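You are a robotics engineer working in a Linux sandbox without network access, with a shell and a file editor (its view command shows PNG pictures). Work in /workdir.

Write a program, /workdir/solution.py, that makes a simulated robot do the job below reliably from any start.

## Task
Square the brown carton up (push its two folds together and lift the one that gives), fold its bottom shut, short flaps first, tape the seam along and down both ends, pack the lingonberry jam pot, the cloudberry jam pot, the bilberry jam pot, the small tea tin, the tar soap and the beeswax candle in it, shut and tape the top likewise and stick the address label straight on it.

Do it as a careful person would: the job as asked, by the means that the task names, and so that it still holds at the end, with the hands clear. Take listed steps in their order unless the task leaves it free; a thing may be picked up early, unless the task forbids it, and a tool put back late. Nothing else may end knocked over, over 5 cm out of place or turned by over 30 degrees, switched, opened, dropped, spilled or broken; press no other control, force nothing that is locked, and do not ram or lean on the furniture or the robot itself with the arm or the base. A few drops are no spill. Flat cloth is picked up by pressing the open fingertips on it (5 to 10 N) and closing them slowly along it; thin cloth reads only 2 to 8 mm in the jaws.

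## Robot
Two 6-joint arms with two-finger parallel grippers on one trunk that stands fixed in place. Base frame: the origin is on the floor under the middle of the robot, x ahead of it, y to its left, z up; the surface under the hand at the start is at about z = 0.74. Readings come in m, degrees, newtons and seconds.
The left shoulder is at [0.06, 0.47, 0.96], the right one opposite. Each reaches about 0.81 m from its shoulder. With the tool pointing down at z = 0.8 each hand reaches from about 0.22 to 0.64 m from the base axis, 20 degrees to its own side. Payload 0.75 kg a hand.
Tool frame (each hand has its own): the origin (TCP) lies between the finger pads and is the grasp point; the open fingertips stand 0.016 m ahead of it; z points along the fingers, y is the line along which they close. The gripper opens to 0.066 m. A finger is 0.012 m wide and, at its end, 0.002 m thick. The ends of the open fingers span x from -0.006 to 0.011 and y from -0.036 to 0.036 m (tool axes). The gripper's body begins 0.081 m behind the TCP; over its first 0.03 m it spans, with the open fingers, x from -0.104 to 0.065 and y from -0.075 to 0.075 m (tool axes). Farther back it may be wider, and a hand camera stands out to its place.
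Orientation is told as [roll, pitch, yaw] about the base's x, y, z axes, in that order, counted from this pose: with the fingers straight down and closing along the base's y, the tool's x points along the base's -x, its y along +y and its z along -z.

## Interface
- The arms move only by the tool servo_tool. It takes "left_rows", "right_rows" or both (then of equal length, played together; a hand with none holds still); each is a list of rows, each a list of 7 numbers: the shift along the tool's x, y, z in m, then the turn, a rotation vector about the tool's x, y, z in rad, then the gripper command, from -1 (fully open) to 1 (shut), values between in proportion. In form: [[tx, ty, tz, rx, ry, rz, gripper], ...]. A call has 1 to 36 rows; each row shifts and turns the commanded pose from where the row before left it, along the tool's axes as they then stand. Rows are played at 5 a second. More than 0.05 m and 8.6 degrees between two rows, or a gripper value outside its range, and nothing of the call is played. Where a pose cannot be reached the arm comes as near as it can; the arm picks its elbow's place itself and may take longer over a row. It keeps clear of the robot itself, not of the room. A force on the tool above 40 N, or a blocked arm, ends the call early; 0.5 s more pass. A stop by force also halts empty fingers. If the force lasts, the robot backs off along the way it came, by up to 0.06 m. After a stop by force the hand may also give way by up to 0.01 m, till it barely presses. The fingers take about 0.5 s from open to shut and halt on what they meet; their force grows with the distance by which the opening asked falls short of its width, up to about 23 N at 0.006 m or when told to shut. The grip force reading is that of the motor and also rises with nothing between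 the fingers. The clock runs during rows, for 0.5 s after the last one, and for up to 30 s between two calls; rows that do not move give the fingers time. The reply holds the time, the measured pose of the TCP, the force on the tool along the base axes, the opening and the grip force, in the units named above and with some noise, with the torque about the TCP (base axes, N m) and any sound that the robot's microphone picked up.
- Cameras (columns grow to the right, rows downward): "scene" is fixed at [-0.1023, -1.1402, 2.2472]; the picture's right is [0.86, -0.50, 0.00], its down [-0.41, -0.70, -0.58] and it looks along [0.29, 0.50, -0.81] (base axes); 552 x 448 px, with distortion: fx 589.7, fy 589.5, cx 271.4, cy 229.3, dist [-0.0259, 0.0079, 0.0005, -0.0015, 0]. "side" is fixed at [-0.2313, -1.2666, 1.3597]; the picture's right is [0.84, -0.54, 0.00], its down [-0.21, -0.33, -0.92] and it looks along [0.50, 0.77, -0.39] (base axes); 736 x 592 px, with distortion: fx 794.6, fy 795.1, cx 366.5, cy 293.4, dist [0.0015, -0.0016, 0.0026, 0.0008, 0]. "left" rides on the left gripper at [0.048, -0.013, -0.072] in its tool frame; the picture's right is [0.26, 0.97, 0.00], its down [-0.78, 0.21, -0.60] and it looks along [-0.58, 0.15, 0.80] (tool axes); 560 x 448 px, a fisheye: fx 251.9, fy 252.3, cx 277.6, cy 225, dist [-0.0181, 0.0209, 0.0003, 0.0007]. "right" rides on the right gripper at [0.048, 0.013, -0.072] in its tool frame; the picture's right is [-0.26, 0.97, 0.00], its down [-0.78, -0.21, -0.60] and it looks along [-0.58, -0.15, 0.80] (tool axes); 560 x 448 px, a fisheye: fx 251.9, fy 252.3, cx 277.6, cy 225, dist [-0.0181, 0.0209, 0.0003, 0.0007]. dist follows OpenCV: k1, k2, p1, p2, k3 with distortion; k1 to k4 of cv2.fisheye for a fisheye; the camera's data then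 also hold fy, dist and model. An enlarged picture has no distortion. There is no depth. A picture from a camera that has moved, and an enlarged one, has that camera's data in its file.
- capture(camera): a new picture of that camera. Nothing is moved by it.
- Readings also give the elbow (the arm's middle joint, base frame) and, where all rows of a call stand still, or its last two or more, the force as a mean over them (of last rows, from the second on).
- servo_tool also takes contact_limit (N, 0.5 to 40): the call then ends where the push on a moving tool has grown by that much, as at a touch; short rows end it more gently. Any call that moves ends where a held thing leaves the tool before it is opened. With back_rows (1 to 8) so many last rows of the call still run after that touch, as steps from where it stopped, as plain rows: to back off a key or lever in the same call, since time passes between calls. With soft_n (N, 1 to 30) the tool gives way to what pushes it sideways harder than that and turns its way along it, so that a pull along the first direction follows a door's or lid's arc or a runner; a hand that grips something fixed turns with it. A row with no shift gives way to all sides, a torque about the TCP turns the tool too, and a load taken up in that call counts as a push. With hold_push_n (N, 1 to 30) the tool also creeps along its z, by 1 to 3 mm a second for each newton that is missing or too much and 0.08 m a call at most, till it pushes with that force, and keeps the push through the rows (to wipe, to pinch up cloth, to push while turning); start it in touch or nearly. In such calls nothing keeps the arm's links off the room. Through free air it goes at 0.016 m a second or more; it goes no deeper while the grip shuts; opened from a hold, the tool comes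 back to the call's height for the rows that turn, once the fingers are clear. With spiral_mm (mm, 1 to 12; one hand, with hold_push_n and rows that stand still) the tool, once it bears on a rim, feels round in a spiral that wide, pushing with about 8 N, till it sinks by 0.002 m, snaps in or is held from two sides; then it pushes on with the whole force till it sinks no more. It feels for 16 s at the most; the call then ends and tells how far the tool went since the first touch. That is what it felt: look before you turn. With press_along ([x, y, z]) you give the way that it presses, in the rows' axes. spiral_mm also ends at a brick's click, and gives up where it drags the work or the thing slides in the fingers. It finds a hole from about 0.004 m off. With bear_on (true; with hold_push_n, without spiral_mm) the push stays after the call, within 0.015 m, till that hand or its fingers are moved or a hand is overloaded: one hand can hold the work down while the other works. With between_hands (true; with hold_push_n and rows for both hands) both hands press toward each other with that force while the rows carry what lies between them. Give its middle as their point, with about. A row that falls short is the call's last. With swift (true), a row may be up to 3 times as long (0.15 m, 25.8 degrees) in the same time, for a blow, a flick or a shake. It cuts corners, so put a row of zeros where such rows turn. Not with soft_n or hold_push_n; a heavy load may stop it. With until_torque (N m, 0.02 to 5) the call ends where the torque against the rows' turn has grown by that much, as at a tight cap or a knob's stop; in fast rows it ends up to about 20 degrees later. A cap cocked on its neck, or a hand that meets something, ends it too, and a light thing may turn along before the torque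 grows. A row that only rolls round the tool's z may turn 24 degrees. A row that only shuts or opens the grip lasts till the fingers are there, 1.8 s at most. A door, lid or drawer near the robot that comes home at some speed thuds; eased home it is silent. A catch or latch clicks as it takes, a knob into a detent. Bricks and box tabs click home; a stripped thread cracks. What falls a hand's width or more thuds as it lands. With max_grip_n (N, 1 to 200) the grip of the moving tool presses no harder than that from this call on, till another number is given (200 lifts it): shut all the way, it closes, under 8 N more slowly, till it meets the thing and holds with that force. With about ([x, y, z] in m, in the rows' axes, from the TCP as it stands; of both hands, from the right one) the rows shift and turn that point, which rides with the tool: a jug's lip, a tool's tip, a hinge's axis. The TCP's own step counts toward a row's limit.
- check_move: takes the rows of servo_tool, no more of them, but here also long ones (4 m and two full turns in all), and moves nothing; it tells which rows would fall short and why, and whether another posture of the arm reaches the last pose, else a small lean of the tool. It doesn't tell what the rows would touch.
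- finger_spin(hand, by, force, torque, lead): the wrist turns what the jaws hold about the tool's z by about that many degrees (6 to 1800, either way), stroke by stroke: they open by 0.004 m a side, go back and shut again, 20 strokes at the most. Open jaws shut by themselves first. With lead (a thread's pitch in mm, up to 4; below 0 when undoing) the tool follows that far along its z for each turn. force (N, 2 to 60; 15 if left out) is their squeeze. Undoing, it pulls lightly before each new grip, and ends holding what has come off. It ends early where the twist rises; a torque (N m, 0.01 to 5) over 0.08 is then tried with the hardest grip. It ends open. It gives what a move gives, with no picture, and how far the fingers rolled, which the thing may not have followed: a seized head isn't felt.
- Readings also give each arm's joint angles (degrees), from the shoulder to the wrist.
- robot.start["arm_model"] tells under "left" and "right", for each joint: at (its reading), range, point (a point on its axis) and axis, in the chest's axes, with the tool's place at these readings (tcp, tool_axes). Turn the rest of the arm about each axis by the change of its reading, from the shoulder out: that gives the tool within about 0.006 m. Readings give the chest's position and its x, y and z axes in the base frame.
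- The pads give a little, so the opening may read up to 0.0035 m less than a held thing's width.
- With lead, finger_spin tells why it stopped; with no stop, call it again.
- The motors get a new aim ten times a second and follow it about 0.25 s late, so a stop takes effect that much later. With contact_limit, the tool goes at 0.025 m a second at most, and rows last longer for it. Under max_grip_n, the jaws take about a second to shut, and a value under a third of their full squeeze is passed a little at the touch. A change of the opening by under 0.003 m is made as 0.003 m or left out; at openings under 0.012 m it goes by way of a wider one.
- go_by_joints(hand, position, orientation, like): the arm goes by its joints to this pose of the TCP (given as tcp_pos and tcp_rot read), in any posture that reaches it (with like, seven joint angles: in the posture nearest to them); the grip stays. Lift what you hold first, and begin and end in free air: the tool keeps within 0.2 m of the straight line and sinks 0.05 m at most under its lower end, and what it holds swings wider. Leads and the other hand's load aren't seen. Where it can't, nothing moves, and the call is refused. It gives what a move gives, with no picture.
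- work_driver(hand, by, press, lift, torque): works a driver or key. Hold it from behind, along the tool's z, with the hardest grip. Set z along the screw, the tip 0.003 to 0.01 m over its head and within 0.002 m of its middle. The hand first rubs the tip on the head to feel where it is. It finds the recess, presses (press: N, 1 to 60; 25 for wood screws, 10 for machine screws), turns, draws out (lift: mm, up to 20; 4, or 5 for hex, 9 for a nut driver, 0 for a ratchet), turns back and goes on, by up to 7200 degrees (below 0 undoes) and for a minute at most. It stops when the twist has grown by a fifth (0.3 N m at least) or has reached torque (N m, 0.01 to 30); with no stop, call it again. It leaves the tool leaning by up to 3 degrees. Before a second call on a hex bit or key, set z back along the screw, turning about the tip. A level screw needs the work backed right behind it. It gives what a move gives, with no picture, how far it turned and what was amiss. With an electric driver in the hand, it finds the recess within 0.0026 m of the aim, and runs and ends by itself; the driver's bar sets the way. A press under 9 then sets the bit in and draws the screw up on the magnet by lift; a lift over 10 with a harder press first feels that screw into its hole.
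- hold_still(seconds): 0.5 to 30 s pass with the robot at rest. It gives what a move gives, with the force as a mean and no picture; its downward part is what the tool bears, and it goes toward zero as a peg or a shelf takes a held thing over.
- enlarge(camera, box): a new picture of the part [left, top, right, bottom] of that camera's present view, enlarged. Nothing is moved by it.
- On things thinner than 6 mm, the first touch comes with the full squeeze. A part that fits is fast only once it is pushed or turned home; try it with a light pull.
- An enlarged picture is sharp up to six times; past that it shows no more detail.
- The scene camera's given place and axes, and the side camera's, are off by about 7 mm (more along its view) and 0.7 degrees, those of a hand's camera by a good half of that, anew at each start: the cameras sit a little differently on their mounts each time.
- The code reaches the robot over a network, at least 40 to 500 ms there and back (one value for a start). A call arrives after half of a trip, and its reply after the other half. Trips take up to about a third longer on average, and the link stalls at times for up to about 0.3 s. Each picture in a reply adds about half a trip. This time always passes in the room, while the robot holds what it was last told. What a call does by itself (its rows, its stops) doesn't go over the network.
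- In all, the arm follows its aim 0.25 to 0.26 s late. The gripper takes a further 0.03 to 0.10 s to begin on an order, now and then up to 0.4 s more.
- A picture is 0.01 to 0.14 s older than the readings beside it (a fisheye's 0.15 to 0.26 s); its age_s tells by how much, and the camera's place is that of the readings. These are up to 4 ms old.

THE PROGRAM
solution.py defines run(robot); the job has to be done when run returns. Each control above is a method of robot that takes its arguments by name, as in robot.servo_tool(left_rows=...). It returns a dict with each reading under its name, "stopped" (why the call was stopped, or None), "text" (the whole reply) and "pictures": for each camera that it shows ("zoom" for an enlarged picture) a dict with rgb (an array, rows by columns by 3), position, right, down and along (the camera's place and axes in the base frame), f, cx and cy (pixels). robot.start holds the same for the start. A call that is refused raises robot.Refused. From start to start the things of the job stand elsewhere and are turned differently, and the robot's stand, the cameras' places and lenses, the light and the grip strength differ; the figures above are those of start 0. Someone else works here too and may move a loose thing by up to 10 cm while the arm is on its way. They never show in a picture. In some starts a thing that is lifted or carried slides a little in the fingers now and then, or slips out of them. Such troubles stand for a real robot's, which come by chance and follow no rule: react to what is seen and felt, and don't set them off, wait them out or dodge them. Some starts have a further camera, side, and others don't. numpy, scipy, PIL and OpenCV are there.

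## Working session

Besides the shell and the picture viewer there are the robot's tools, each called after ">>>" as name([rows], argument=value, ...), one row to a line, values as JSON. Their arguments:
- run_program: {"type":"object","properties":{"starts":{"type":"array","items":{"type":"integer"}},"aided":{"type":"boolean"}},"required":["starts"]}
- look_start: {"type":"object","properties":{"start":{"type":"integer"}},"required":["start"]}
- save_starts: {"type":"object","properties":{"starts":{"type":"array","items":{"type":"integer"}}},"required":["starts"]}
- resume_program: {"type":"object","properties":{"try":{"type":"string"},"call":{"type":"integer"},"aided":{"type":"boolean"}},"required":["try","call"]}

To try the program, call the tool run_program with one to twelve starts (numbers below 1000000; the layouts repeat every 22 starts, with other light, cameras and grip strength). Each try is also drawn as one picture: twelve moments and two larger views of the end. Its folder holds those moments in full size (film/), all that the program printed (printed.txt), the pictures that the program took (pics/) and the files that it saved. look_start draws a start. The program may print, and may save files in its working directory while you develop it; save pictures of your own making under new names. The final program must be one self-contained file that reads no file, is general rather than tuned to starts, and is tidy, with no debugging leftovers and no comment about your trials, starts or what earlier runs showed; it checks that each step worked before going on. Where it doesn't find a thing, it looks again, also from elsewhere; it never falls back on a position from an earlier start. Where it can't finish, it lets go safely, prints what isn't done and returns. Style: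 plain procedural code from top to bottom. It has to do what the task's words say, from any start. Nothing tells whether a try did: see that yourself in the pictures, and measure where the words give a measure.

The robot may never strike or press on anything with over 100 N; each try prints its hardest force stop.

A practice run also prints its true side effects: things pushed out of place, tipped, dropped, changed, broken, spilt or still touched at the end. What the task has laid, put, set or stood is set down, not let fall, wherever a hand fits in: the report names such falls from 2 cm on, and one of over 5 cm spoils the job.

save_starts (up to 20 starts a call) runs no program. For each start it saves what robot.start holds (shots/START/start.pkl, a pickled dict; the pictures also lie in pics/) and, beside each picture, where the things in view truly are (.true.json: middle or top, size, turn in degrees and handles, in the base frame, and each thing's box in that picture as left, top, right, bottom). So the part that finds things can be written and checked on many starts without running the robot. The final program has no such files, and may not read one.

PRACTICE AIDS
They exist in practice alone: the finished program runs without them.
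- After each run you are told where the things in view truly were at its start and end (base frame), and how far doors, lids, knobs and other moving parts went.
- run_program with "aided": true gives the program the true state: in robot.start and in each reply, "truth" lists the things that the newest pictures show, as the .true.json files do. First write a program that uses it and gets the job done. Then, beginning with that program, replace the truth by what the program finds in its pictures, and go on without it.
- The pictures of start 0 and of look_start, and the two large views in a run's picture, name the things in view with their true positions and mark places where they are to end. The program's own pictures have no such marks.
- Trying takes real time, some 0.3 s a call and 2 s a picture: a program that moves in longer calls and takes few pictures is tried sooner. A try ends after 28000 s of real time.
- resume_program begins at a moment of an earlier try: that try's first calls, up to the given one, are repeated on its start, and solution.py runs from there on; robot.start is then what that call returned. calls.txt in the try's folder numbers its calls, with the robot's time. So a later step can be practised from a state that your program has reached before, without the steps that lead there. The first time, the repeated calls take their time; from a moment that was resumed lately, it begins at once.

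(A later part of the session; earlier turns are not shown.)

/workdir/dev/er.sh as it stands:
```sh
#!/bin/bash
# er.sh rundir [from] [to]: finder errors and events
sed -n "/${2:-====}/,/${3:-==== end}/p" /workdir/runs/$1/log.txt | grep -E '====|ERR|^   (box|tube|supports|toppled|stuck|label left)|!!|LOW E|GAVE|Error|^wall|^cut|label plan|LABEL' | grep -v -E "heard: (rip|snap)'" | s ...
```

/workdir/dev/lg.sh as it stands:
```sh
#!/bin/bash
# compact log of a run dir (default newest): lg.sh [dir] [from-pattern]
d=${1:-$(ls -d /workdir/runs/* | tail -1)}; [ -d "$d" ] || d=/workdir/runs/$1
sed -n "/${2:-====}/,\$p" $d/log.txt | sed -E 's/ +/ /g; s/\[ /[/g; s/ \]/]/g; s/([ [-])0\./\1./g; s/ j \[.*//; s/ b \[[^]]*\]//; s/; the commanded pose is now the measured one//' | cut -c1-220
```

>>> run_program(starts=[23,24,27,28,34,35,38,39,41,43], aided=true)

```text
start 23: the program ran to its end; ended at 1458 s after 835 calls; force stops 0; side effects: none; picture: runs/094_start23/film.png
truly, at the start (base frame, m): brown carton middle [0.45, -0.275, 0.742], turned -90.0 degrees; lingonberry jam pot middle [0.496, -0.118, 0.771], turned -60.0 degrees; brown carton inside top [0.408, -0.275, 0.818], turned -90.0 degrees; cloudberry jam pot middle [0.36, 0.163, 0.771], turned -85.0 degrees; bilberry jam pot middle [0.488, 0.052, 0.771], turned -6.0 degrees; small tea tin middle [0.408, -0.104, 0.774], turned 112.0 degrees; tar soap middle [0.363, 0.079, 0.753], turned 65.0 degrees; beeswax candle middle [0.442, -0.015, 0.769], turned 81.0 degrees; address label middle [0.605, -0.02, 0.815], turned -90.0 degrees; brown carton left bottom flap middle [0.368, -0.245, 0.748], turned to 0.0 degrees (shut 90.0, open 0.0); brown carton front bottom flap middle [0.364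, -0.275, 0.742], turned to 0.0 degrees (shut 90.0, open 0.0); brown carton back bottom flap middle [0.364, -0.425, 0.751], turned to 0.0 degrees (shut 90.0, open 0.0); brown carton left wall middle [0.45, -0.245, 0.748], turned to 2.0 degrees (shut 90.0, open 0.0); label feeder middle [0.631, -0.02, 0.777], turned -90.0 degrees; brown carton back wall middle [0.45, -0.425, 0.751], turned to 178.0 degrees (shut 90.0, open 0.0); brown carton right bottom flap middle [0.368, -0.455, 0.744], turned to -0.0 degrees (shut 90.0, open 0.0)
truly, at the end (base frame, m): brown carton middle [0.363, -0.193, 0.79], turned 1.0 degrees; lingonberry jam pot middle [0.434, -0.303, 0.779], turned 162.0 degrees; brown carton inside top [0.365, -0.269, 0.748], turned 1.0 degrees; cloudberry jam pot middle [0.292, -0.304, 0.779], turned 155.0 degrees; bilberry jam pot middle [0.429, -0.231, 0.779], turned 57.0 degrees; small tea tin middle [0.286, -0.232, 0.781], turned -127.0 degrees; tar soap middle [0.362, -0.236, 0.756], turned -90.0 degrees; beeswax candle middle [0.365, -0.302, 0.772], turned 139.0 degrees; address label middle [0.362, -0.262, 0.84], turned -91.0 degrees; brown carton back top flap middle [0.372, -0.308, 0.838], turned to 90.3 degrees (shut 90.0, open 0.0); brown carton back wall middle [0.372, -0.346, 0.79], turned to 92.5 degrees (shut 90.0, open 0.0); brown carton left top flap middle [0.299, -0.269, 0.834], turned to 89.9 degrees (shut 90.0, open 0.0); brown carton right top flap middle [0.437, -0.27, 0.834], turned to 89.9 degrees (shut 90.0, open 0.0); brown carton front top flap middle [0.364, -0.231, 0.838], turned to 90.2 degrees (shut 90.0, open 0.0); brown carton left wall middle [0.261, -0.271, 0.79], turned to 87.5 degrees (shut 90.0, open 0.0); brown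 carton back bottom flap middle [0.372, -0.308, 0.742], turned to 90.0 degrees (shut 90.0, open 0.0)
truly, parts that move: brown carton left bottom flap turns from 90 (shut) to 0 (open) degrees: 0 at the start, 0 to 104.9 on the way, 89.7 at the end; brown carton front bottom flap turns from 90 (shut) to 0 (open) degrees: 0 at the start, -0.6 to 90.3 on the way, 90 at the end; brown carton back bottom flap turns from 90 (shut) to 0 (open) degrees: 0 at the start, -6.4 to 90.3 on the way, 90 at the end; brown carton left wall turns from 90 (shut) to 0 (open) degrees: 2 at the start, 2 to 101.1 on the way, 87.5 at the end; brown carton back wall turns from 90 (shut) to 0 (open) degrees: 178 at the start, 45 to 178 on the way, 92.5 at the end; brown carton right bottom flap turns from 90 (shut) to 0 (open) degrees: -0 at the start, -0 to 111.2 on the way, 89.7 at the end; brown carton right wall turns from 90 (shut) to 0 (open) degrees: 2 at the start, 2 to 135 on the way, 87.5 at the end; brown carton back top flap turns from 90 (shut) to 0 (open) degrees: 0 at the start, -6.1 to 90.3 on the way, 90.3 at the end

start 24: the program ran to its end; ended at 915 s after 474 calls; force stops 6, the hardest at 62 N; side effects: none; picture: runs/094_start24/film.png
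truly, at the start (base frame, m): brown carton middle [0.341, -0.328, 0.742], turned -5.0 degrees; lingonberry jam pot middle [0.535, -0.13, 0.771], turned -99.0 degrees; brown carton inside top [0.338, -0.37, 0.818], turned -5.0 degrees; cloudberry jam pot middle [0.344, -0.113, 0.771], turned -146.0 degrees; bilberry jam pot middle [0.382, -0.026, 0.771], turned -110.0 degrees; small tea tin middle [0.3, 0.042, 0.774], turned 50.0 degrees; tar soap middle [0.398, 0.158, 0.753], turned 53.0 degrees; beeswax candle middle [0.415, 0.076, 0.769], turned -7.0 degrees; address label middle [0.51, -0.021, 0.815], turned -89.0 degrees; brown carton left bottom flap middle [0.304, -0.407, 0.748], turned to 0.0 degrees (shut 90.0, open 0.0); brown carton left wall middle [0.311, -0.325, 0.748], turned to 2.0 degrees (shut 90.0, open 0.0); brown carton front bottom flap middle [0.334, -0.414, 0.742], turned to 0.0 degrees (shut 90.0, open 0.0); label feeder middle [0.536, -0.021, 0.777], turned -89.0 degrees; brown carton left top flap middle [0.318, -0.243, 0.748], turned to 0.0 degrees (shut 90.0, open 0.0); brown carton front top flap middle [0.348, -0.242, 0.742], turned to 0.0 degrees (shut 90.0, open 0.0); brown carton back bottom flap middle [0.483, -0.426, 0.751], turned to 0.0 degrees (shut 90.0, open 0.0)
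truly, at the end (base frame, m): brown carton middle [0.352, 0.021, 0.897], turned -166.0 degrees; lingonberry jam pot middle [0.511, -0.772, 0.771], turned -129.0 degrees; brown carton inside top [0.362, -0.018, 0.819], turned -166.0 degrees; cloudberry jam pot middle [0.307, -0.755, 0.771], turned -176.0 degrees; bilberry jam pot middle [0.408, -0.724, 0.771], turned -94.0 degrees; small tea tin middle [0.552, -0.684, 0.774], turned 80.0 degrees; tar soap middle [0.489, 0.156, 0.753], turned 62.0 degrees; beeswax candle middle [0.367, 0.233, 0.769], turned -22.0 degrees; address label middle [0.515, -0.021, 0.832], turned -89.0 degrees; brown carton front top flap middle [0.332, 0.105, 0.895], turned to 6.3 degrees (shut 90.0, open 0.0); brown carton left top flap middle [0.432, 0.128, 0.822], turned to 1.3 degrees (shut 90.0, open 0.0); red tape gun middle [0.419, -0.616, 0.769], turned 16.0 degrees; brown carton right top flap middle [0.225, 0.077, 0.822], turned to -0.6 degrees (shut 90.0, open 0.0); brown carton left wall middle [0.453, 0.048, 0.82], turned to 87.5 degrees (shut 90.0, open 0.0); brown carton back top flap middle [0.324, 0.107, 0.743], turned to -3.5 degrees (shut 90.0, open 0.0); brown carton front bottom flap middle [0.364, -0.025, 0.857], turned to 89.9 degrees (shut 90.0, open 0.0)
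truly, parts that move: brown carton left bottom flap turns from 90 (shut) to 0 (open) degrees: 0 at the start, 0 to 108.6 on the way, 89.8 at the end; brown carton left wall turns from 90 (shut) to 0 (open) degrees: 2 at the start, 2 to 101.5 on the way, 87.5 at the end; brown carton front bottom flap turns from 90 (shut) to 0 (open) degrees: 0 at the start, -2.5 to 90.3 on the way, 89.9 at the end; brown carton left top flap turns from 90 (shut) to 0 (open) degrees: 0 at the start, 0 to 2.3 on the way, 1.3 at the end; brown carton front top flap turns from 90 (shut) to 0 (open) degrees: 0 at the start, -1.9 to 6.3 on the way, 6.3 at the end; brown carton back bottom flap turns from 90 (shut) to 0 (open) degrees: 0 at the start, -7 to 90.3 on the way, 90.2 at the end; brown carton right bottom flap turns from 90 (shut) to 0 (open) degrees: -0 at the start, -0.1 to 108.5 on the way, 89.8 at the end; brown carton back wall turns from 90 (shut) to 0 (open) degrees: 178 at the start, 45 to 178 on the way, 92.5 at the end
GAVE UP pack the box is not seen to stand

start 27: the program ran to its end; ended at 1168 s after 649 calls; force stops 0; side effects: none; picture: runs/094_start27/film.png
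truly, at the start (base frame, m): brown carton middle [0.456, -0.353, 0.742], turned -82.0 degrees; lingonberry jam pot middle [0.462, -0.161, 0.771], turned -124.0 degrees; brown carton inside top [0.414, -0.359, 0.818], turned -82.0 degrees; cloudberry jam pot middle [0.561, -0.165, 0.771], turned -90.0 degrees; bilberry jam pot middle [0.244, -0.092, 0.771], turned -14.0 degrees; small tea tin middle [0.365, -0.082, 0.774], turned -53.0 degrees; tar soap middle [0.44, -0.055, 0.753], turned 93.0 degrees; beeswax candle middle [0.272, -0.015, 0.769], turned -156.0 degrees; address label middle [0.544, -0.024, 0.815], turned -70.0 degrees; brown carton left bottom flap middle [0.37, -0.334, 0.748], turned to 0.0 degrees (shut 90.0, open 0.0); brown carton front bottom flap middle [0.37, -0.364, 0.742], turned to 0.0 degrees (shut 90.0, open 0.0); label feeder middle [0.568, -0.015, 0.777], turned -70.0 degrees; brown carton back bottom flap middle [0.39, -0.513, 0.751], turned to 0.0 degrees (shut 90.0, open 0.0); brown carton left wall middle [0.452, -0.323, 0.748], turned to 2.0 degrees (shut 90.0, open 0.0); brown carton right bottom flap middle [0.398, -0.542, 0.744], turned to -0.0 degrees (shut 90.0, open 0.0); brown carton back wall middle [0.476, -0.502, 0.751], turned to 178.0 degrees (shut 90.0, open 0.0)
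truly, at the end (base frame, m): brown carton middle [0.368, -0.171, 0.79], turned 0.0 degrees; lingonberry jam pot middle [0.44, -0.282, 0.779], turned -172.0 degrees; brown carton inside top [0.368, -0.248, 0.748], turned 0.0 degrees; cloudberry jam pot middle [0.61, -0.1, 0.771], turned -78.0 degrees; bilberry jam pot middle [0.31, -0.964, 0.771], turned -104.0 degrees; small tea tin middle [0.446, -0.895, 0.774], turned -114.0 degrees; tar soap middle [0.262, -0.592, 0.753], turned 78.0 degrees; beeswax candle middle [0.3, -0.7, 0.769], turned -172.0 degrees; address label middle [0.544, -0.024, 0.815], turned -70.0 degrees; brown carton back top flap middle [0.375, -0.323, 0.876], turned to 2.5 degrees (shut 90.0, open 0.0); brown carton back wall middle [0.375, -0.325, 0.79], turned to 92.6 degrees (shut 90.0, open 0.0); brown carton left top flap middle [0.265, -0.248, 0.873], turned to 0.4 degrees (shut 90.0, open 0.0); brown carton right top flap middle [0.478, -0.248, 0.873], turned to -0.0 degrees (shut 90.0, open 0.0); brown carton front top flap middle [0.368, -0.171, 0.877], turned to -0.7 degrees (shut 90.0, open 0.0); brown carton left wall middle [0.265, -0.248, 0.79], turned to 87.4 degrees (shut 90.0, open 0.0); brown carton back bottom flap middle [0.375, -0.286, 0.742], turned to 90.0 degrees (shut 90.0, open 0.0)
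truly, parts that move: brown carton left bottom flap turns from 90 (shut) to 0 (open) degrees: 0 at the start, 0 to 104.9 on the way, 89.7 at the end; brown carton front bottom flap turns from 90 (shut) to 0 (open) degrees: 0 at the start, -1.2 to 90.3 on the way, 89.9 at the end; brown carton back bottom flap turns from 90 (shut) to 0 (open) degrees: 0 at the start, -4.7 to 90.3 on the way, 90 at the end; brown carton left wall turns from 90 (shut) to 0 (open) degrees: 2 at the start, 2 to 101 on the way, 87.4 at the end; brown carton right bottom flap turns from 90 (shut) to 0 (open) degrees: -0 at the start, -0 to 108.4 on the way, 89.7 at the end; brown carton back wall turns from 90 (shut) to 0 (open) degrees: 178 at the start, 45 to 178 on the way, 92.6 at the end; brown carton right wall turns from 90 (shut) to 0 (open) degrees: 2 at the start, 2 to 135 on the way, 87.4 at the end; brown carton right top flap turns from 90 (shut) to 0 (open) degrees: -0 at the start, -0 to -0 on the way, -0 at the end
GAVE UP pack the cloudberry jam pot is not packed

start 28: the program ran to its end; ended at 1440 s after 743 calls; force stops 0; side effects: none; picture: runs/094_start28/film.png
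truly, at the start (base frame, m): brown carton middle [0.454, -0.194, 0.742], turned -81.0 degrees; lingonberry jam pot middle [0.519, 0.018, 0.771], turned 106.0 degrees; brown carton inside top [0.412, -0.201, 0.818], turned -81.0 degrees; cloudberry jam pot middle [0.662, 0.246, 0.771], turned 95.0 degrees; bilberry jam pot middle [0.448, 0.33, 0.771], turned 3.0 degrees; small tea tin middle [0.493, 0.252, 0.774], turned -31.0 degrees; tar soap middle [0.501, 0.158, 0.753], turned 158.0 degrees; beeswax candle middle [0.319, 0.101, 0.769], turned 174.0 degrees; address label middle [0.601, 0.139, 0.815], turned -101.0 degrees; brown carton left bottom flap middle [0.367, -0.177, 0.748], turned to 0.0 degrees (shut 90.0, open 0.0); brown carton front bottom flap middle [0.368, -0.208, 0.742], turned to 0.0 degrees (shut 90.0, open 0.0); brown carton left wall middle [0.449, -0.165, 0.748], turned to 2.0 degrees (shut 90.0, open 0.0); label feeder middle [0.627, 0.134, 0.777], turned -101.0 degrees; brown carton left top flap middle [0.53, -0.152, 0.748], turned to 0.0 degrees (shut 90.0, open 0.0); brown carton back bottom flap middle [0.392, -0.356, 0.751], turned to 0.0 degrees (shut 90.0, open 0.0); brown carton front top flap middle [0.539, -0.181, 0.742], turned to 0.0 degrees (shut 90.0, open 0.0)
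truly, at the end (base frame, m): brown carton middle [0.402, -0.015, 0.79], turned -6.0 degrees; lingonberry jam pot middle [0.458, -0.135, 0.779], turned 56.0 degrees; brown carton inside top [0.394, -0.092, 0.748], turned -6.0 degrees; cloudberry jam pot middle [0.321, -0.12, 0.779], turned -90.0 degrees; bilberry jam pot middle [0.466, -0.065, 0.779], turned 39.0 degrees; small tea tin middle [0.327, -0.052, 0.781], turned -2.0 degrees; tar soap middle [0.399, -0.062, 0.756], turned -97.0 degrees; beeswax candle middle [0.392, -0.122, 0.772], turned 168.0 degrees; address label middle [0.397, -0.096, 0.84], turned -95.0 degrees; red tape gun middle [0.517, -0.529, 0.769], turned 13.0 degrees; brown carton back wall middle [0.393, -0.169, 0.79], turned to 92.5 degrees (shut 90.0, open 0.0); brown carton back top flap middle [0.397, -0.131, 0.838], turned to 90.3 degrees (shut 90.0, open 0.0); label feeder middle [0.627, 0.134, 0.777], turned -101.0 degrees; brown carton front top flap middle [0.398, -0.053, 0.838], turned to 90.2 degrees (shut 90.0, open 0.0); brown carton right top flap middle [0.466, -0.1, 0.834], turned to 90.0 degrees (shut 90.0, open 0.0); brown carton left top flap middle [0.329, -0.084, 0.834], turned to 90.0 degrees (shut 90.0, open 0.0)
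truly, parts that move: brown carton left bottom flap turns from 90 (shut) to 0 (open) degrees: 0 at the start, 0 to 107.1 on the way, 89.7 at the end; brown carton front bottom flap turns from 90 (shut) to 0 (open) degrees: 0 at the start, 0 to 90.3 on the way, 90 at the end; brown carton left wall turns from 90 (shut) to 0 (open) degrees: 2 at the start, 2 to 135 on the way, 87.5 at the end; brown carton left top flap turns from 90 (shut) to 0 (open) degrees: 0 at the start, 0 to 106.6 on the way, 90 at the end; brown carton back bottom flap turns from 90 (shut) to 0 (open) degrees: 0 at the start, -6.6 to 90.3 on the way, 90 at the end; brown carton front top flap turns from 90 (shut) to 0 (open) degrees: 0 at the start, -7.4 to 90.3 on the way, 90.2 at the end; brown carton right bottom flap turns from 90 (shut) to 0 (open) degrees: -0 at the start, -0 to 110.1 on the way, 89.7 at the end; brown carton right wall turns from 90 (shut) to 0 (open) degrees: 2 at the start, 2 to 135 on the way, 87.5 at the end

start 34: the program ran to its end; ended at 1589 s after 849 calls; force stops 2, the hardest at 40 N; side effects: none; picture: runs/094_start34/film.png
truly, at the start (base frame, m): lingonberry jam pot middle [0.539, 0.046, 0.771], turned 123.0 degrees; brown carton inside top [0.456, -0.126, 0.818], turned -109.0 degrees; cloudberry jam pot middle [0.525, 0.288, 0.771], turned 69.0 degrees; bilberry jam pot middle [0.454, 0.052, 0.771], turned -130.0 degrees; small tea tin middle [0.648, 0.26, 0.774], turned -132.0 degrees; tar soap middle [0.534, 0.144, 0.753], turned 32.0 degrees; beeswax candle middle [0.381, 0.239, 0.769], turned 56.0 degrees; address label middle [0.655, 0.13, 0.815], turned -90.0 degrees; brown carton front bottom flap middle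 [0.415, -0.112, 0.742], turned to 0.0 degrees (shut 90.0, open 0.0); brown carton left bottom flap middle [0.428, -0.085, 0.748], turned to 0.0 degrees (shut 90.0, open 0.0); brown carton back bottom flap middle [0.365, -0.253, 0.751], turned to 0.0 degrees (shut 90.0, open 0.0); brown carton right bottom flap middle [0.359, -0.283, 0.744], turned to -0.0 degrees (shut 90.0, open 0.0); brown carton left wall middle [0.506, -0.112, 0.748], turned to 2.0 degrees (shut 90.0, open 0.0); brown carton back wall middle [0.447, -0.282, 0.751], turned to 178.0 degrees (shut 90.0, open 0.0); brown carton right wall middle [0.437, -0.31, 0.744], turned to 2.0 degrees (shut 90.0, open 0.0); brown carton left top flap middle [0.584, -0.139, 0.748], turned to 0.0 degrees (shut 90.0, open 0.0)
truly, at the end (base frame, m): brown carton middle [0.401, -0.022, 0.79], turned -7.0 degrees; lingonberry jam pot middle [0.45, -0.137, 0.779], turned -48.0 degrees; brown carton inside top [0.391, -0.098, 0.748], turned -7.0 degrees; cloudberry jam pot middle [0.318, -0.125, 0.779], turned -68.0 degrees; bilberry jam pot middle [0.468, -0.074, 0.779], turned 28.0 degrees; small tea tin middle [0.322, -0.055, 0.781], turned -91.0 degrees; tar soap middle [0.397, -0.062, 0.756], turned 82.0 degrees; beeswax candle middle [0.386, -0.136, 0.772], turned -33.0 degrees; address label middle [0.386, -0.078, 0.84], turned -83.0 degrees; red tape gun middle [0.547, -0.561, 0.769], turned 40.0 degrees; brown carton back wall middle [0.387, -0.175, 0.79], turned to 92.5 degrees (shut 90.0, open 0.0); brown carton back top flap middle [0.392, -0.137, 0.838], turned to 90.3 degrees (shut 90.0, open 0.0); label feeder middle [0.504, 0.046, 0.777], turned -64.0 degrees; brown carton right top flap middle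 [0.462, -0.109, 0.834], turned to 90.0 degrees (shut 90.0, open 0.0); brown carton front top flap middle [0.396, -0.06, 0.838], turned to 90.2 degrees (shut 90.0, open 0.0); brown carton left top flap middle [0.326, -0.088, 0.834], turned to 90.0 degrees (shut 90.0, open 0.0)
truly, parts that move: brown carton front bottom flap turns from 90 (shut) to 0 (open) degrees: 0 at the start, -2.2 to 90.3 on the way, 90 at the end; brown carton left bottom flap turns from 90 (shut) to 0 (open) degrees: 0 at the start, 0 to 107.8 on the way, 89.7 at the end; brown carton back bottom flap turns from 90 (shut) to 0 (open) degrees: 0 at the start, -5.2 to 90.3 on the way, 90 at the end; brown carton right bottom flap turns from 90 (shut) to 0 (open) degrees: -0 at the start, -0.1 to 108.8 on the way, 89.7 at the end; brown carton left wall turns from 90 (shut) to 0 (open) degrees: 2 at the start, 2 to 97.7 on the way, 87.5 at the end; brown carton back wall turns from 90 (shut) to 0 (open) degrees: 178 at the start, 45.4 to 178 on the way, 92.5 at the end; brown carton right wall turns from 90 (shut) to 0 (open) degrees: 2 at the start, 2 to 134.6 on the way, 87.5 at the end; brown carton left top flap turns from 90 (shut) to 0 (open) degrees: 0 at the start, 0 to 107.4 on the way, 90 at the end
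GAVE UP stick_label the label sits askew

start 35: the program ran to its end; ended at 1407 s after 761 calls; force stops 0; side effects: none; picture: runs/094_start35/film.png
truly, at the start (base frame, m): brown carton middle [0.45, -0.375, 0.742], turned -90.0 degrees; lingonberry jam pot middle [0.498, -0.055, 0.771], turned 158.0 degrees; brown carton inside top [0.408, -0.375, 0.818], turned -90.0 degrees; cloudberry jam pot middle [0.388, 0.056, 0.771], turned -103.0 degrees; bilberry jam pot middle [0.495, 0.042, 0.771], turned -72.0 degrees; small tea tin middle [0.546, -0.231, 0.774], turned -142.0 degrees; tar soap middle [0.39, -0.226, 0.753], turned 114.0 degrees; beeswax candle middle [0.315, 0.055, 0.769], turned 166.0 degrees; address label middle [0.605, -0.12, 0.815], turned -90.0 degrees; brown carton left bottom flap middle [0.368, -0.345, 0.748], turned to 0.0 degrees (shut 90.0, open 0.0); brown carton front bottom flap middle [0.364, -0.375, 0.742], turned to 0.0 degrees (shut 90.0, open 0.0); brown carton back bottom flap middle [0.364, -0.525, 0.751], turned to 0.0 degrees (shut 90.0, open 0.0); brown carton left wall middle [0.45, -0.345, 0.748], turned to 2.0 degrees (shut 90.0, open 0.0); brown carton right bottom flap middle [0.368, -0.555, 0.744], turned to -0.0 degrees (shut 90.0, open 0.0); brown carton back wall middle [0.45, -0.525, 0.751], turned to 178.0 degrees (shut 90.0, open 0.0); brown carton right wall middle [0.45, -0.555, 0.744], turned to 2.0 degrees (shut 90.0, open 0.0)
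truly, at the end (base frame, m): brown carton middle [0.383, -0.196, 0.79], turned 1.0 degrees; lingonberry jam pot middle [0.455, -0.307, 0.779], turned 31.0 degrees; brown carton inside top [0.385, -0.273, 0.748], turned 1.0 degrees; cloudberry jam pot middle [0.317, -0.31, 0.779], turned 170.0 degrees; bilberry jam pot middle [0.456, -0.237, 0.779], turned -11.0 degrees; small tea tin middle [0.309, -0.24, 0.781], turned -6.0 degrees; tar soap middle [0.384, -0.241, 0.756], turned -89.0 degrees; beeswax candle middle [0.385, -0.308, 0.772], turned 79.0 degrees; address label middle [0.386, -0.272, 0.84], turned -89.0 degrees; brown carton back top flap middle [0.392, -0.311, 0.838], turned to 90.3 degrees (shut 90.0, open 0.0); brown carton back wall middle [0.393, -0.35, 0.79], turned to 92.5 degrees (shut 90.0, open 0.0); brown carton left top flap middle [0.319, -0.273, 0.834], turned to 90.0 degrees (shut 90.0, open 0.0); brown carton right top flap middle [0.456, -0.273, 0.834], turned to 90.0 degrees (shut 90.0, open 0.0); brown carton front top flap middle [0.384, -0.234, 0.838], turned to 90.3 degrees (shut 90.0, open 0.0); brown carton left wall middle [0.281, -0.275, 0.79], turned to 87.5 degrees (shut 90.0, open 0.0); brown carton back bottom flap middle [0.392, -0.311, 0.742], turned to 90.0 degrees (shut 90.0, open 0.0)
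truly, parts that move: brown carton left bottom flap turns from 90 (shut) to 0 (open) degrees: 0 at the start, 0 to 108.4 on the way, 89.7 at the end; brown carton front bottom flap turns from 90 (shut) to 0 (open) degrees: 0 at the start, -0.7 to 90.3 on the way, 90 at the end; brown carton back bottom flap turns from 90 (shut) to 0 (open) degrees: 0 at the start, -6.1 to 90.3 on the way, 90 at the end; brown carton left wall turns from 90 (shut) to 0 (open) degrees: 2 at the start, 2 to 102.6 on the way, 87.5 at the end; brown carton right bottom flap turns from 90 (shut) to 0 (open) degrees: -0 at the start, -0 to 111.8 on the way, 89.7 at the end; brown carton back wall turns from 90 (shut) to 0 (open) degrees: 178 at the start, 45 to 178 on the way, 92.5 at the end; brown carton right wall turns from 90 (shut) to 0 (open) degrees: 2 at the start, 2 to 135 on the way, 87.5 at the end; brown carton back top flap turns from 90 (shut) to 0 (open) degrees: 0 at the start, -6.4 to 90.3 on the way, 90.3 at the end

start 38: the program ran to its end; ended at 819 s after 385 calls; force stops 0; side effects: none; picture: runs/094_start38/film.png
truly, at the start (base frame, m): brown carton middle [0.506, -0.279, 0.742], turned -82.0 degrees; lingonberry jam pot middle [0.635, -0.071, 0.771], turned -163.0 degrees; brown carton inside top [0.464, -0.285, 0.818], turned -82.0 degrees; cloudberry jam pot middle [0.554, 0.18, 0.771], turned -22.0 degrees; bilberry jam pot middle [0.41, 0.236, 0.771], turned 92.0 degrees; small tea tin middle [0.388, -0.095, 0.774], turned -105.0 degrees; tar soap middle [0.426, 0.106, 0.753], turned 177.0 degrees; beeswax candle middle [0.508, 0.078, 0.769], turned 49.0 degrees; address label middle [0.626, 0.045, 0.815], turned -81.0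 degrees; brown carton left bottom flap middle [0.42, -0.26, 0.748], turned to 0.0 degrees (shut 90.0, open 0.0); brown carton front bottom flap middle [0.42, -0.291, 0.742], turned to 0.0 degrees (shut 90.0, open 0.0); brown carton left wall middle [0.501, -0.249, 0.748], turned to 2.0 degrees (shut 90.0, open 0.0); brown carton back bottom flap middle [0.441, -0.439, 0.751], turned to 0.0 degrees (shut 90.0, open 0.0); brown carton back wall middle [0.526, -0.427, 0.751], turned to 178.0 degrees (shut 90.0, open 0.0); brown carton right bottom flap middle [0.449, -0.469, 0.744], turned to -0.0 degrees (shut 90.0, open 0.0); brown carton right wall middle [0.53, -0.457, 0.744], turned to 2.0 degrees (shut 90.0, open 0.0)
truly, at the end (base frame, m): brown carton middle [0.423, -0.176, 0.79], turned -1.0 degrees; lingonberry jam pot middle [0.635, -0.071, 0.771], turned -163.0 degrees; brown carton inside top [0.422, -0.252, 0.748], turned -1.0 degrees; cloudberry jam pot middle [0.588, 0.23, 0.771], turned -22.0 degrees; bilberry jam pot middle [0.419, 0.257, 0.771], turned 107.0 degrees; small tea tin middle [0.47, -0.856, 0.774], turned -121.0 degrees; tar soap middle [0.512, -0.752, 0.753], turned -138.0 degrees; beeswax candle middle [0.405, -0.784, 0.769], turned 34.0 degrees; address label middle [0.626, 0.045, 0.815], turned -81.0 degrees; brown carton back top flap middle [0.428, -0.327, 0.876], turned to 3.7 degrees (shut 90.0, open 0.0); brown carton left top flap middle [0.319, -0.252, 0.872], turned to 0.6 degrees (shut 90.0, open 0.0); brown carton back wall middle [0.428, -0.329, 0.79], turned to 92.6 degrees (shut 90.0, open 0.0); brown carton right top flap middle [0.532, -0.253, 0.872], turned to -0.0 degrees (shut 90.0, open 0.0); brown carton left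 wall middle [0.319, -0.252, 0.79], turned to 87.4 degrees (shut 90.0, open 0.0); brown carton front top flap middle [0.423, -0.176, 0.876], turned to -0.1 degrees (shut 90.0, open 0.0); brown carton back bottom flap middle [0.428, -0.291, 0.742], turned to 90.2 degrees (shut 90.0, open 0.0)
truly, parts that move: brown carton left bottom flap turns from 90 (shut) to 0 (open) degrees: 0 at the start, 0 to 107.2 on the way, 89.9 at the end; brown carton front bottom flap turns from 90 (shut) to 0 (open) degrees: 0 at the start, -0.7 to 90.3 on the way, 90.2 at the end; brown carton left wall turns from 90 (shut) to 0 (open) degrees: 2 at the start, 2 to 102.2 on the way, 87.4 at the end; brown carton back bottom flap turns from 90 (shut) to 0 (open) degrees: 0 at the start, -4.6 to 90.3 on the way, 90.2 at the end; brown carton back wall turns from 90 (shut) to 0 (open) degrees: 178 at the start, 45 to 178 on the way, 92.6 at the end; brown carton right bottom flap turns from 90 (shut) to 0 (open) degrees: -0 at the start, -0 to 108.8 on the way, 89.9 at the end; brown carton right wall turns from 90 (shut) to 0 (open) degrees: 2 at the start, 2 to 135 on the way, 87.4 at the end; brown carton back top flap turns from 90 (shut) to 0 (open) degrees: 0 at the start, -3.3 to 5.8 on the way, 3.7 at the end
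GAVE UP pack the lingonberry jam pot is not packed

start 39: the program ran to its end; ended at 1289 s after 715 calls; force stops 1, the hardest at 40 N; side effects: none; picture: runs/094_start39/film.png
truly, at the start (base frame, m): brown carton middle [0.408, -0.238, 0.742], turned -103.0 degrees; lingonberry jam pot middle [0.369, -0.001, 0.771], turned 155.0 degrees; brown carton inside top [0.367, -0.228, 0.818], turned -103.0 degrees; cloudberry jam pot middle [0.551, -0.059, 0.771], turned 153.0 degrees; bilberry jam pot middle [0.425, 0.15, 0.771], turned 55.0 degrees; small tea tin middle [0.273, 0.005, 0.774], turned -134.0 degrees; tar soap middle [0.459, 0.043, 0.753], turned 137.0 degrees; beeswax candle middle [0.427, 0.239, 0.769], turned -97.0 degrees; address label middle [0.565, 0.067, 0.815], turned -75.0 degrees; brown carton left bottom flap middle [0.334, -0.189, 0.748], turned to 0.0 degrees (shut 90.0, open 0.0); brown carton front bottom flap middle [0.323, -0.218, 0.742], turned to 0.0 degrees (shut 90.0, open 0.0); label feeder middle [0.59, 0.074, 0.777], turned -75.0 degrees; brown carton left wall middle [0.414, -0.208, 0.748], turned to 2.0 degrees (shut 90.0, open 0.0); brown carton back bottom flap middle [0.289, -0.364, 0.751], turned to 0.0 degrees (shut 90.0, open 0.0); brown carton back wall middle [0.373, -0.383, 0.751], turned to 178.0 degrees (shut 90.0, open 0.0); brown carton right bottom flap middle [0.286, -0.394, 0.744], turned to -0.0 degrees (shut 90.0, open 0.0)
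truly, at the end (base frame, m): brown carton middle [0.386, -0.036, 0.79], turned -7.0 degrees; lingonberry jam pot middle [0.438, -0.153, 0.779], turned 14.0 degrees; brown carton inside top [0.376, -0.112, 0.748], turned -7.0 degrees; cloudberry jam pot middle [0.302, -0.137, 0.779], turned 42.0 degrees; bilberry jam pot middle [0.446, -0.089, 0.779], turned 106.0 degrees; small tea tin middle [0.306, -0.068, 0.781], turned -34.0 degrees; tar soap middle [0.377, -0.08, 0.756], turned 82.0 degrees; beeswax candle middle [0.369, -0.15, 0.772], turned 135.0 degrees; address label middle [0.383, -0.117, 0.84], turned -94.0 degrees; red tape gun middle [0.488, -0.657, 0.769], turned -6.0 degrees; brown carton back top flap middle [0.377, -0.151, 0.838], turned to 90.3 degrees (shut 90.0, open 0.0); brown carton back wall middle [0.372, -0.189, 0.79], turned to 92.6 degrees (shut 90.0, open 0.0); brown carton right top flap middle [0.447, -0.123, 0.834], turned to 90.0 degrees (shut 90.0, open 0.0); brown carton left top flap middle [0.311, -0.102, 0.834], turned to 90.0 degrees (shut 90.0, open 0.0); label feeder middle [0.59, 0.073, 0.777], turned -75.0 degrees; brown carton back bottom flap middle [0.377, -0.151, 0.742], turned to 90.0 degrees (shut 90.0, open 0.0)
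truly, parts that move: brown carton left bottom flap turns from 90 (shut) to 0 (open) degrees: 0 at the start, 0 to 106.6 on the way, 89.7 at the end; brown carton front bottom flap turns from 90 (shut) to 0 (open) degrees: 0 at the start, -1.7 to 90.3 on the way, 90 at the end; brown carton left wall turns from 90 (shut) to 0 (open) degrees: 2 at the start, 2 to 98.3 on the way, 87.4 at the end; brown carton back bottom flap turns from 90 (shut) to 0 (open) degrees: 0 at the start, -6.2 to 90.3 on the way, 90 at the end; brown carton back wall turns from 90 (shut) to 0 (open) degrees: 178 at the start, 46.8 to 178 on the way, 92.6 at the end; brown carton right bottom flap turns from 90 (shut) to 0 (open) degrees: -0 at the start, -0 to 109.5 on the way, 89.7 at the end; brown carton right wall turns from 90 (shut) to 0 (open) degrees: 2 at the start, 2 to 133.2 on the way, 87.4 at the end; brown carton right top flap turns from 90 (shut) to 0 (open) degrees: -0 at the start, -0 to 105.1 on the way, 90 at the end

start 41: the program ran to its end; ended at 1372 s after 758 calls; force stops 1, the hardest at 40 N; side effects: none; picture: runs/094_start41/film.png
truly, at the start (base frame, m): brown carton middle [0.529, -0.319, 0.742], turned -105.0 degrees; lingonberry jam pot middle [0.477, -0.13, 0.771], turned -88.0 degrees; brown carton inside top [0.489, -0.308, 0.818], turned -105.0 degrees; cloudberry jam pot middle [0.302, 0.094, 0.771], turned -23.0 degrees; bilberry jam pot middle [0.36, -0.067, 0.771], turned -125.0 degrees; small tea tin middle [0.446, 0.027, 0.774], turned 123.0 degrees; tar soap middle [0.271, -0.003, 0.753], turned 175.0 degrees; beeswax candle middle [0.581, 0.095, 0.769], turned 163.0 degrees; address label middle [0.573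, -0.021, 0.815], turned -95.0 degrees; brown carton left bottom flap middle [0.458, -0.268, 0.748], turned to 0.0 degrees (shut 90.0, open 0.0); brown carton front bottom flap middle [0.446, -0.296, 0.742], turned to 0.0 degrees (shut 90.0, open 0.0); brown carton back bottom flap middle [0.407, -0.441, 0.751], turned to 0.0 degrees (shut 90.0, open 0.0); brown carton left wall middle [0.537, -0.29, 0.748], turned to 2.0 degrees (shut 90.0, open 0.0); label feeder middle [0.599, -0.023, 0.777], turned -95.0 degrees; brown carton right bottom flap middle [0.403, -0.471, 0.744], turned to -0.0 degrees (shut 90.0, open 0.0); brown carton back wall middle [0.49, -0.464, 0.751], turned to 178.0 degrees (shut 90.0, open 0.0)
truly, at the end (base frame, m): brown carton middle [0.387, -0.041, 0.79], turned -9.0 degrees; lingonberry jam pot middle [0.442, -0.157, 0.779], turned -173.0 degrees; cloudberry jam pot middle [0.3, -0.133, 0.779], turned 7.0 degrees; bilberry jam pot middle [0.449, -0.093, 0.779], turned -63.0 degrees; small tea tin middle [0.31, -0.068, 0.781], turned -52.0 degrees; tar soap middle [0.382, -0.088, 0.756], turned -99.0 degrees; beeswax candle middle [0.369, -0.151, 0.772], turned 2.0 degrees; address label middle [0.379, -0.125, 0.84], turned -99.0 degrees; brown carton back top flap middle [0.375, -0.156, 0.838], turned to 90.3 degrees (shut 90.0, open 0.0); brown carton back wall middle [0.369, -0.194, 0.79], turned to 92.6 degrees (shut 90.0, open 0.0); red tape gun middle [0.476, -0.721, 0.769], turned 13.0 degrees; brown carton right top flap middle [0.445, -0.13, 0.834], turned to 90.0 degrees (shut 90.0, open 0.0); brown carton left top flap middle [0.31, -0.105, 0.834], turned to 90.0 degrees (shut 90.0, open 0.0); brown carton back bottom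 flap middle [0.375, -0.156, 0.742], turned to 90.0 degrees (shut 90.0, open 0.0); brown carton right wall middle [0.483, -0.135, 0.79], turned to 87.4 degrees (shut 90.0, open 0.0); brown carton front top flap middle [0.381, -0.079, 0.838], turned to 90.3 degrees (shut 90.0, open 0.0)
truly, parts that move: brown carton left bottom flap turns from 90 (shut) to 0 (open) degrees: 0 at the start, 0 to 104.9 on the way, 89.7 at the end; brown carton front bottom flap turns from 90 (shut) to 0 (open) degrees: 0 at the start, -1.5 to 90.3 on the way, 90 at the end; brown carton back bottom flap turns from 90 (shut) to 0 (open) degrees: 0 at the start, -5.7 to 90.3 on the way, 90 at the end; brown carton left wall turns from 90 (shut) to 0 (open) degrees: 2 at the start, 2 to 98.7 on the way, 87.4 at the end; brown carton right bottom flap turns from 90 (shut) to 0 (open) degrees: -0 at the start, -0 to 106.5 on the way, 89.7 at the end; brown carton back wall turns from 90 (shut) to 0 (open) degrees: 178 at the start, 47.7 to 178 on the way, 92.6 at the end; brown carton right wall turns from 90 (shut) to 0 (open) degrees: 2 at the start, 2 to 132.3 on the way, 87.4 at the end; brown carton back top flap turns from 90 (shut) to 0 (open) degrees: 0 at the start, -6.1 to 90.3 on the way, 90.3 at the end

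start 43: the program ran to its end; ended at 1702 s after 789 calls; force stops 0; side effects: none; picture: runs/094_start43/film.png
truly, at the start (base frame, m): brown carton middle [0.453, -0.323, 0.742], turned -95.0 degrees; lingonberry jam pot middle [0.545, -0.153, 0.771], turned -154.0 degrees; brown carton inside top [0.411, -0.319, 0.818], turned -95.0 degrees; cloudberry jam pot middle [0.313, -0.023, 0.771], turned 111.0 degrees; bilberry jam pot middle [0.513, 0.088, 0.771], turned -77.0 degrees; small tea tin middle [0.339, 0.143, 0.774], turned 101.0 degrees; tar soap middle [0.44, -0.042, 0.753], turned 4.0 degrees; beeswax candle middle [0.473, -0.118, 0.769], turned 84.0 degrees; address label middle [0.588, -0.028, 0.815], turned -88.0 degrees; brown carton left bottom flap middle [0.374, -0.286, 0.748], turned to 0.0 degrees (shut 90.0, open 0.0); brown carton front bottom flap middle [0.367, -0.315, 0.742], turned to 0.0 degrees (shut 90.0, open 0.0); brown carton back bottom flap middle [0.354, -0.465, 0.751], turned to 0.0 degrees (shut 90.0, open 0.0); brown carton left wall middle [0.456, -0.293, 0.748], turned to 2.0 degrees (shut 90.0, open 0.0); brown carton right bottom flap middle [0.356, -0.495, 0.744], turned to -0.0 degrees (shut 90.0, open 0.0); brown carton back wall middle [0.44, -0.472, 0.751], turned to 178.0 degrees (shut 90.0, open 0.0); brown carton right wall middle [0.438, -0.502, 0.744], turned to 2.0 degrees (shut 90.0, open 0.0)
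truly, at the end (base frame, m): brown carton middle [0.376, -0.191, 0.79], turned 1.0 degrees; lingonberry jam pot middle [0.444, -0.299, 0.779], turned -168.0 degrees; brown carton inside top [0.377, -0.268, 0.748], turned 1.0 degrees; cloudberry jam pot middle [0.31, -0.299, 0.779], turned -20.0 degrees; bilberry jam pot middle [0.444, -0.236, 0.779], turned -16.0 degrees; small tea tin middle [0.303, -0.236, 0.781], turned -42.0 degrees; tar soap middle [0.377, -0.235, 0.756], turned 91.0 degrees; beeswax candle middle [0.377, -0.302, 0.772], turned -65.0 degrees; address label middle [0.392, -0.264, 0.84], turned -88.0 degrees; brown carton back top flap middle [0.384, -0.306, 0.838], turned to 90.3 degrees (shut 90.0, open 0.0); brown carton back wall middle [0.385, -0.345, 0.79], turned to 92.5 degrees (shut 90.0, open 0.0); brown carton left top flap middle [0.312, -0.267, 0.834], turned to 89.9 degrees (shut 90.0, open 0.0); brown carton right top flap middle [0.449, -0.268, 0.834], turned to 89.9 degrees (shut 90.0, open 0.0); brown carton front top flap middle [0.377, -0.229, 0.838], turned to 90.2 degrees (shut 90.0, open 0.0); brown carton left wall middle [0.274, -0.27, 0.79], turned to 87.5 degrees (shut 90.0, open 0.0); brown carton back bottom flap middle [0.384, -0.306, 0.742], turned to 90.0 degrees (shut 90.0, open 0.0)
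truly, parts that move: brown carton left bottom flap turns from 90 (shut) to 0 (open) degrees: 0 at the start, 0 to 105.6 on the way, 89.7 at the end; brown carton front bottom flap turns from 90 (shut) to 0 (open) degrees: 0 at the start, -1.1 to 90.3 on the way, 90 at the end; brown carton back bottom flap turns from 90 (shut) to 0 (open) degrees: 0 at the start, -5.2 to 90.3 on the way, 90 at the end; brown carton left wall turns from 90 (shut) to 0 (open) degrees: 2 at the start, 2 to 98.7 on the way, 87.5 at the end; brown carton right bottom flap turns from 90 (shut) to 0 (open) degrees: -0 at the start, -0 to 108.9 on the way, 89.7 at the end; brown carton back wall turns from 90 (shut) to 0 (open) degrees: 178 at the start, 45 to 178 on the way, 92.5 at the end; brown carton right wall turns from 90 (shut) to 0 (open) degrees: 2 at the start, 2 to 135 on the way, 87.5 at the end; brown carton back top flap turns from 90 (shut) to 0 (open) degrees: 0 at the start, -6.8 to 90.3 on the way, 90.3 at the end
```

```bash
cd /workdir; dev/er.sh 094_start24 '==== *square_up' | cut -c1-1500; dev/lg.sh 094_start24 '==== *turn_over' | grep -v '@' | head -50 | cut -c1-150
```

```text
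==== square_up 109 t212| carton +1,+1,+0.7 wall 2/None at [.342 -.327] -4| carton +0,+2,+0.5 wall 2/None at [.333 -.213] -17| carton +1,+2,-.1 wall 2/None at [.316 -.29] -68| carton +25,+5,-2.4 wall 2/None at [.289 -.236] -88| carton -1,+2,+0.8 wall 2/None at [.277 -.17] -82| carton +0,+2,-.2 wall 2/None at [.302 -.222] -90| carton +2,+3,+0.2 wall 2/None at [.309 -.176] -87|s.72| tube +14,+12,-1.4 wall 11/None at [.324 -.147] -88 cpu 3|s.75| tube -6,+4,-.3 wall 91/None at [.308 -.12] -89 cpu 3
== stand_up 247 t441|s.87| box -3,+2,-.0 f-1/0 n6/-0 l-0/-1 r2/-1 at [.325 -.107] -5 cpu 4
== shut_flaps 261 t477|s.92| box -2,+2,-.2 f58/56 n5/-0 l-2/-2 r3/-1 at [.33 -.11] -8 cpu 3|s.93| box +2,+2,-.4 f58/56 n59/56 l-3/-2 r2/-1 at [.332 -.111] -7 cpu 4|s.9| box +0,+1,+0.1 f92/88 n72/80 l29/29 r1/-1 at [.329 -.117] -8 cpu 4|s.93| box -0,+0,+0.8 f92/88 n75/84 l44/43 r2/-1 at [.328 -.123] -9 cpu 4|s.88| box +0,+3,-.2 f82/90 n92/90 l91/90 r91/90 at [.328 -.12] -9 cpu 2
== tape_seam 310 t594| still_there gun ?|wall 1 True 8 0|wall at -.0040190275930836045 .006474108119033318|wall -1 True 61 0|cut low False|cut True|s.91| box +0,+2,-.6 f82/90 n79/90 l89/90 r90/90 at [.328 -.124] -10 cpu 2
== turn_over 402 t755| LOW EASE (travel) -5 right turn_over:2060| LOW EASE -6 right both:2052|[407] !! ['right hand out of reach, approached as far as the arm can: row 4 (row 4: joint 6 at its end (1 is at the shoulder); short by .017 m and .0 degrees)']| LOW EASE -4 right both:2052|[408] !! ['right hand out of reach, approached as far as the arm can: row 2 (row 2: joint 6 at its end (1 is at the shoulder); short by .006 m and .0 degrees)']| LOW EASE -3 right both:2052|[409] !! ['right hand out of reach, approached as far as the arm can: row 2 (row 2: joint 6 at its end (1 is at the shoulder); short by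 .007 m and .0 degrees)']|[417] !! ['stopped in row 11 (left hand): the force on the tool passed its limit at 44 N (the readings are from after the stop)|s.83| box -8,+3,-.4 f-2/1 n64/? l1/? r-0/? at [.314 -.137] -7 cpu 4
== pack 426 t810|[429] !! ['stopped in row 5 (right hand): the force on the tool passed its limit at 42 N (the readings are from after the stop)|s.75| box -5,-4,+1.2 f-3/1 n97/? l90/? r4/? at [.321 -.118] -7 cpu 4|[443] !! ['stopped in row 6 (right hand): the force on the tool passed its limit at 62 N (the readings are from after the stop)|[445] !! ['stopped in row 6 (right hand): the force on the tool passed its limit at 48 N (the readings are from after the stop)|s.76| box -5,-1,+0.3 f-4/-1 n99/? l99/? r-0/-4 at [.326 -.106] -7 cpu 4|[457] !! ['stopped in row 6 (right hand): the force on the tool passed its limit at 47 N (the readings are from after the stop)|[459] !! ['heard: thud', 'stopped in row 8 (right hand): the force on the tool passed its limit at 57 N (the readings are from after the stop)|s.28|s.22| box ? f-4/-1 n99/? l99/6 r-0/? at [.37 -.25] -2 cpu 10|GAVE UP the box is not seen to stand
== end 474 t915|
==== turn_over 402 t755 09:40:55
[403] t758 travel:306 l p [.359 .321 1.054] e [-1 1 -6] [0 1 0] F [-5 2 -4] gap 0
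[404] t761 T turn_over:2060 l p [.346 .021 .948] e [-2 1 -8] [1 1 0] F [-6 5 3] gap 0
 LOW EASE (travel) -5 right turn_over:2060
 detour right (0, .12)
[406] t767 travel:316 r p [.311 -.266 .955] e [3 1 -1] [-1 0 0] F [2 0 4] gap 66
[406] t767 T turn_over:2060 r p [.311 -.266 .955] e [3 1 -1] [-1 0 0] F [2 0 4] gap 66
 LOW EASE -6 right both:2052
[407] !! ['right hand out of reach, approached as far as the arm can: row 4 (row 4: joint 6 at its end (1 is at the shoulder); short by .017 m and .0 
[407] t769 both:2052 l p [.341 -.008 .861] e [0 0 0] [0 0 0] F [-6 5 5] gap 0
[407] t769 both:2052 r p [.309 -.249 .888] e [0 0 0] [0 0 0] F [-5 -2 5] gap 66
 LOW EASE -4 right both:2052
[408] !! ['right hand out of reach, approached as far as the arm can: row 2 (row 2: joint 6 at its end (1 is at the shoulder); short by .006 m and .0 
[408] t770 both:2052 l p [.342 -.01 .862] e [0 0 0] [0 0 0] F [-6 5 5] gap 0
[408] t770 both:2052 r p [.311 -.245 .885] e [0 0 0] [0 0 0] F [-5 0 6] gap 66
 LOW EASE -3 right both:2052
[409] !! ['right hand out of reach, approached as far as the arm can: row 2 (row 2: joint 6 at its end (1 is at the shoulder); short by .007 m and .0 
[409] t771 both:2052 l p [.341 -.015 .863] e [0 0 0] [0 0 0] F [-6 6 4] gap 0
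[409] t771 both:2052 r p [.313 -.238 .883] e [0 0 0] [0 0 0] F [-6 -1 5] gap 66
[410] t774 both:2052 l p [.342 -.03 .94] e [1 2 -17] [1 1 0] F [-1 1 -6] gap 0
[410] t774 both:2052 r p [.317 -.199 .948] e [-1 -3 -9] [-1 1 0] F [-1 -2 -7] gap 66
[411] t776 both:2052 l p [.331 -.089 .967] e [-2 1 10] [0 -1 0] F [-6 8 3] gap 0
[411] t776 both:2052 r p [.313 -.252 .961] e [4 1 4] [0 -1 0] F [7 2 -7] gap 66
[412] t778 both:2052 l p [.332 -.09 .959] e [0 0 2] [0 -1 0] F [-5 5 2] gap 0
[412] t778 both:2052 r p [.306 -.253 .958] e [-3 0 2] [0 -1 0] F [-7 2 4] gap 66
[413] t781 both:2052 l p [.334 -.091 .955] e [3 -1 -2] [0 0 0] F [5 -5 -3] gap 0
[413] t781 both:2052 r p [.312 -.255 .959] e [4 -2 2] [0 -1 0] F [4 1 2] gap 66
[414] t784 both:2052 l p [.331 -.091 .949] e [1 -1 -10] [0 0 0] F [8 -8 -6] gap 0
[414] t784 both:2052 r p [.308 -.253 .957] e [0 0 -3] [0 0 0] F [6 1 -7] gap 66
[415] t786 both:2052 l p [.33 -.091 .962] e [-3 -1 1] [0 1 0] F [-4 4 -2] gap 0
[415] t786 both:2052 r p [.304 -.253 .958] e [-6 0 -3] [0 1 0] F [-3 1 -5] gap 66
[416] t789 both:2052 l p [.336 -.092 .962] e [3 -1 1] [0 0 0] F [7 -8 -4] gap 0
[416] t789 both:2052 r p [.315 -.255 .962] e [5 -1 1] [0 0 0] F [7 0 -6] gap 66
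[417] !! ['stopped in row 11 (left hand): the force on the tool passed its limit at 44 N (the readings are from after the stop); the commanded pose is
[417] t792 both:2052 l p [.337 -.103 .932] e [0 0 0] [0 0 0] F [6 -7 -4] gap 0
[417] t792 both:2052 r p [.309 -.254 .861] e [0 0 0] [0 0 0] F [5 0 -10] gap 66
[418] t793 turn_over:2073 l p [.341 -.079 .927] e [0 -2 -4] [1 1 0] F [7 -9 -5] gap 0
[418] t793 turn_over:2073 r p [.305 -.277 .861] e [-1 1 0] [0 0 0] F [5 1 -6] gap 66
[419] t795 turn_over:2073 l p [.344 -.045 .958] e [-1 -1 -3] [1 1 0] F [6 -8 -6] gap 0
[419] t795 turn_over:2073 r p [.302 -.312 .891] e [1 1 0] [0 0 0] F [6 0 -8] gap 66
[420] t797 turn_over:2073 l p [.343 -.025 1.094] e [-5 -1 -8] [1 1 -1] F [2 -1 -5] gap 0
[420] t797 turn_over:2073 r p [.293 -.33 1.03] e [-5 3 -1] [0 1 0] F [0 1 -6] gap 66
[421] t800 travel:306 l p [.343 -.025 1.095] e [-5 -1 -7] [1 1 0] F [-1 -1 2] gap 66
[422] t803 T look_at:889 l p [.195 -.016 1.074] e [1 -1 -21] [2 0 0] F [0 0 -6] gap 66
[424] t807 T look_at:889 r p [.185 -.285 1.114] e [1 -1 -8] [-1 0 0] F [0 0 -5] gap 66
[426] t810 T park:1104 l p [.363 .319 1.053] e [3 -1 -7] [1 1 0] F [8 -4 3] gap 66
 box [.314 -.137 -7.422 88.243 -.124 -2.463 .551 63.749] .83
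 ERR find_box -8,+3,-.4 tilt 90 f-2/1 n64/? l1/? r-0/? at [.314 -.137] -7 cpu 4
==== pack 426 t810 09:41:39
[427] t815 T slide_box:2085 r p [.3 -.216 .967] e [-3 -3 -5] [-1 0 0] F [-6 -6 -2] gap 66
```

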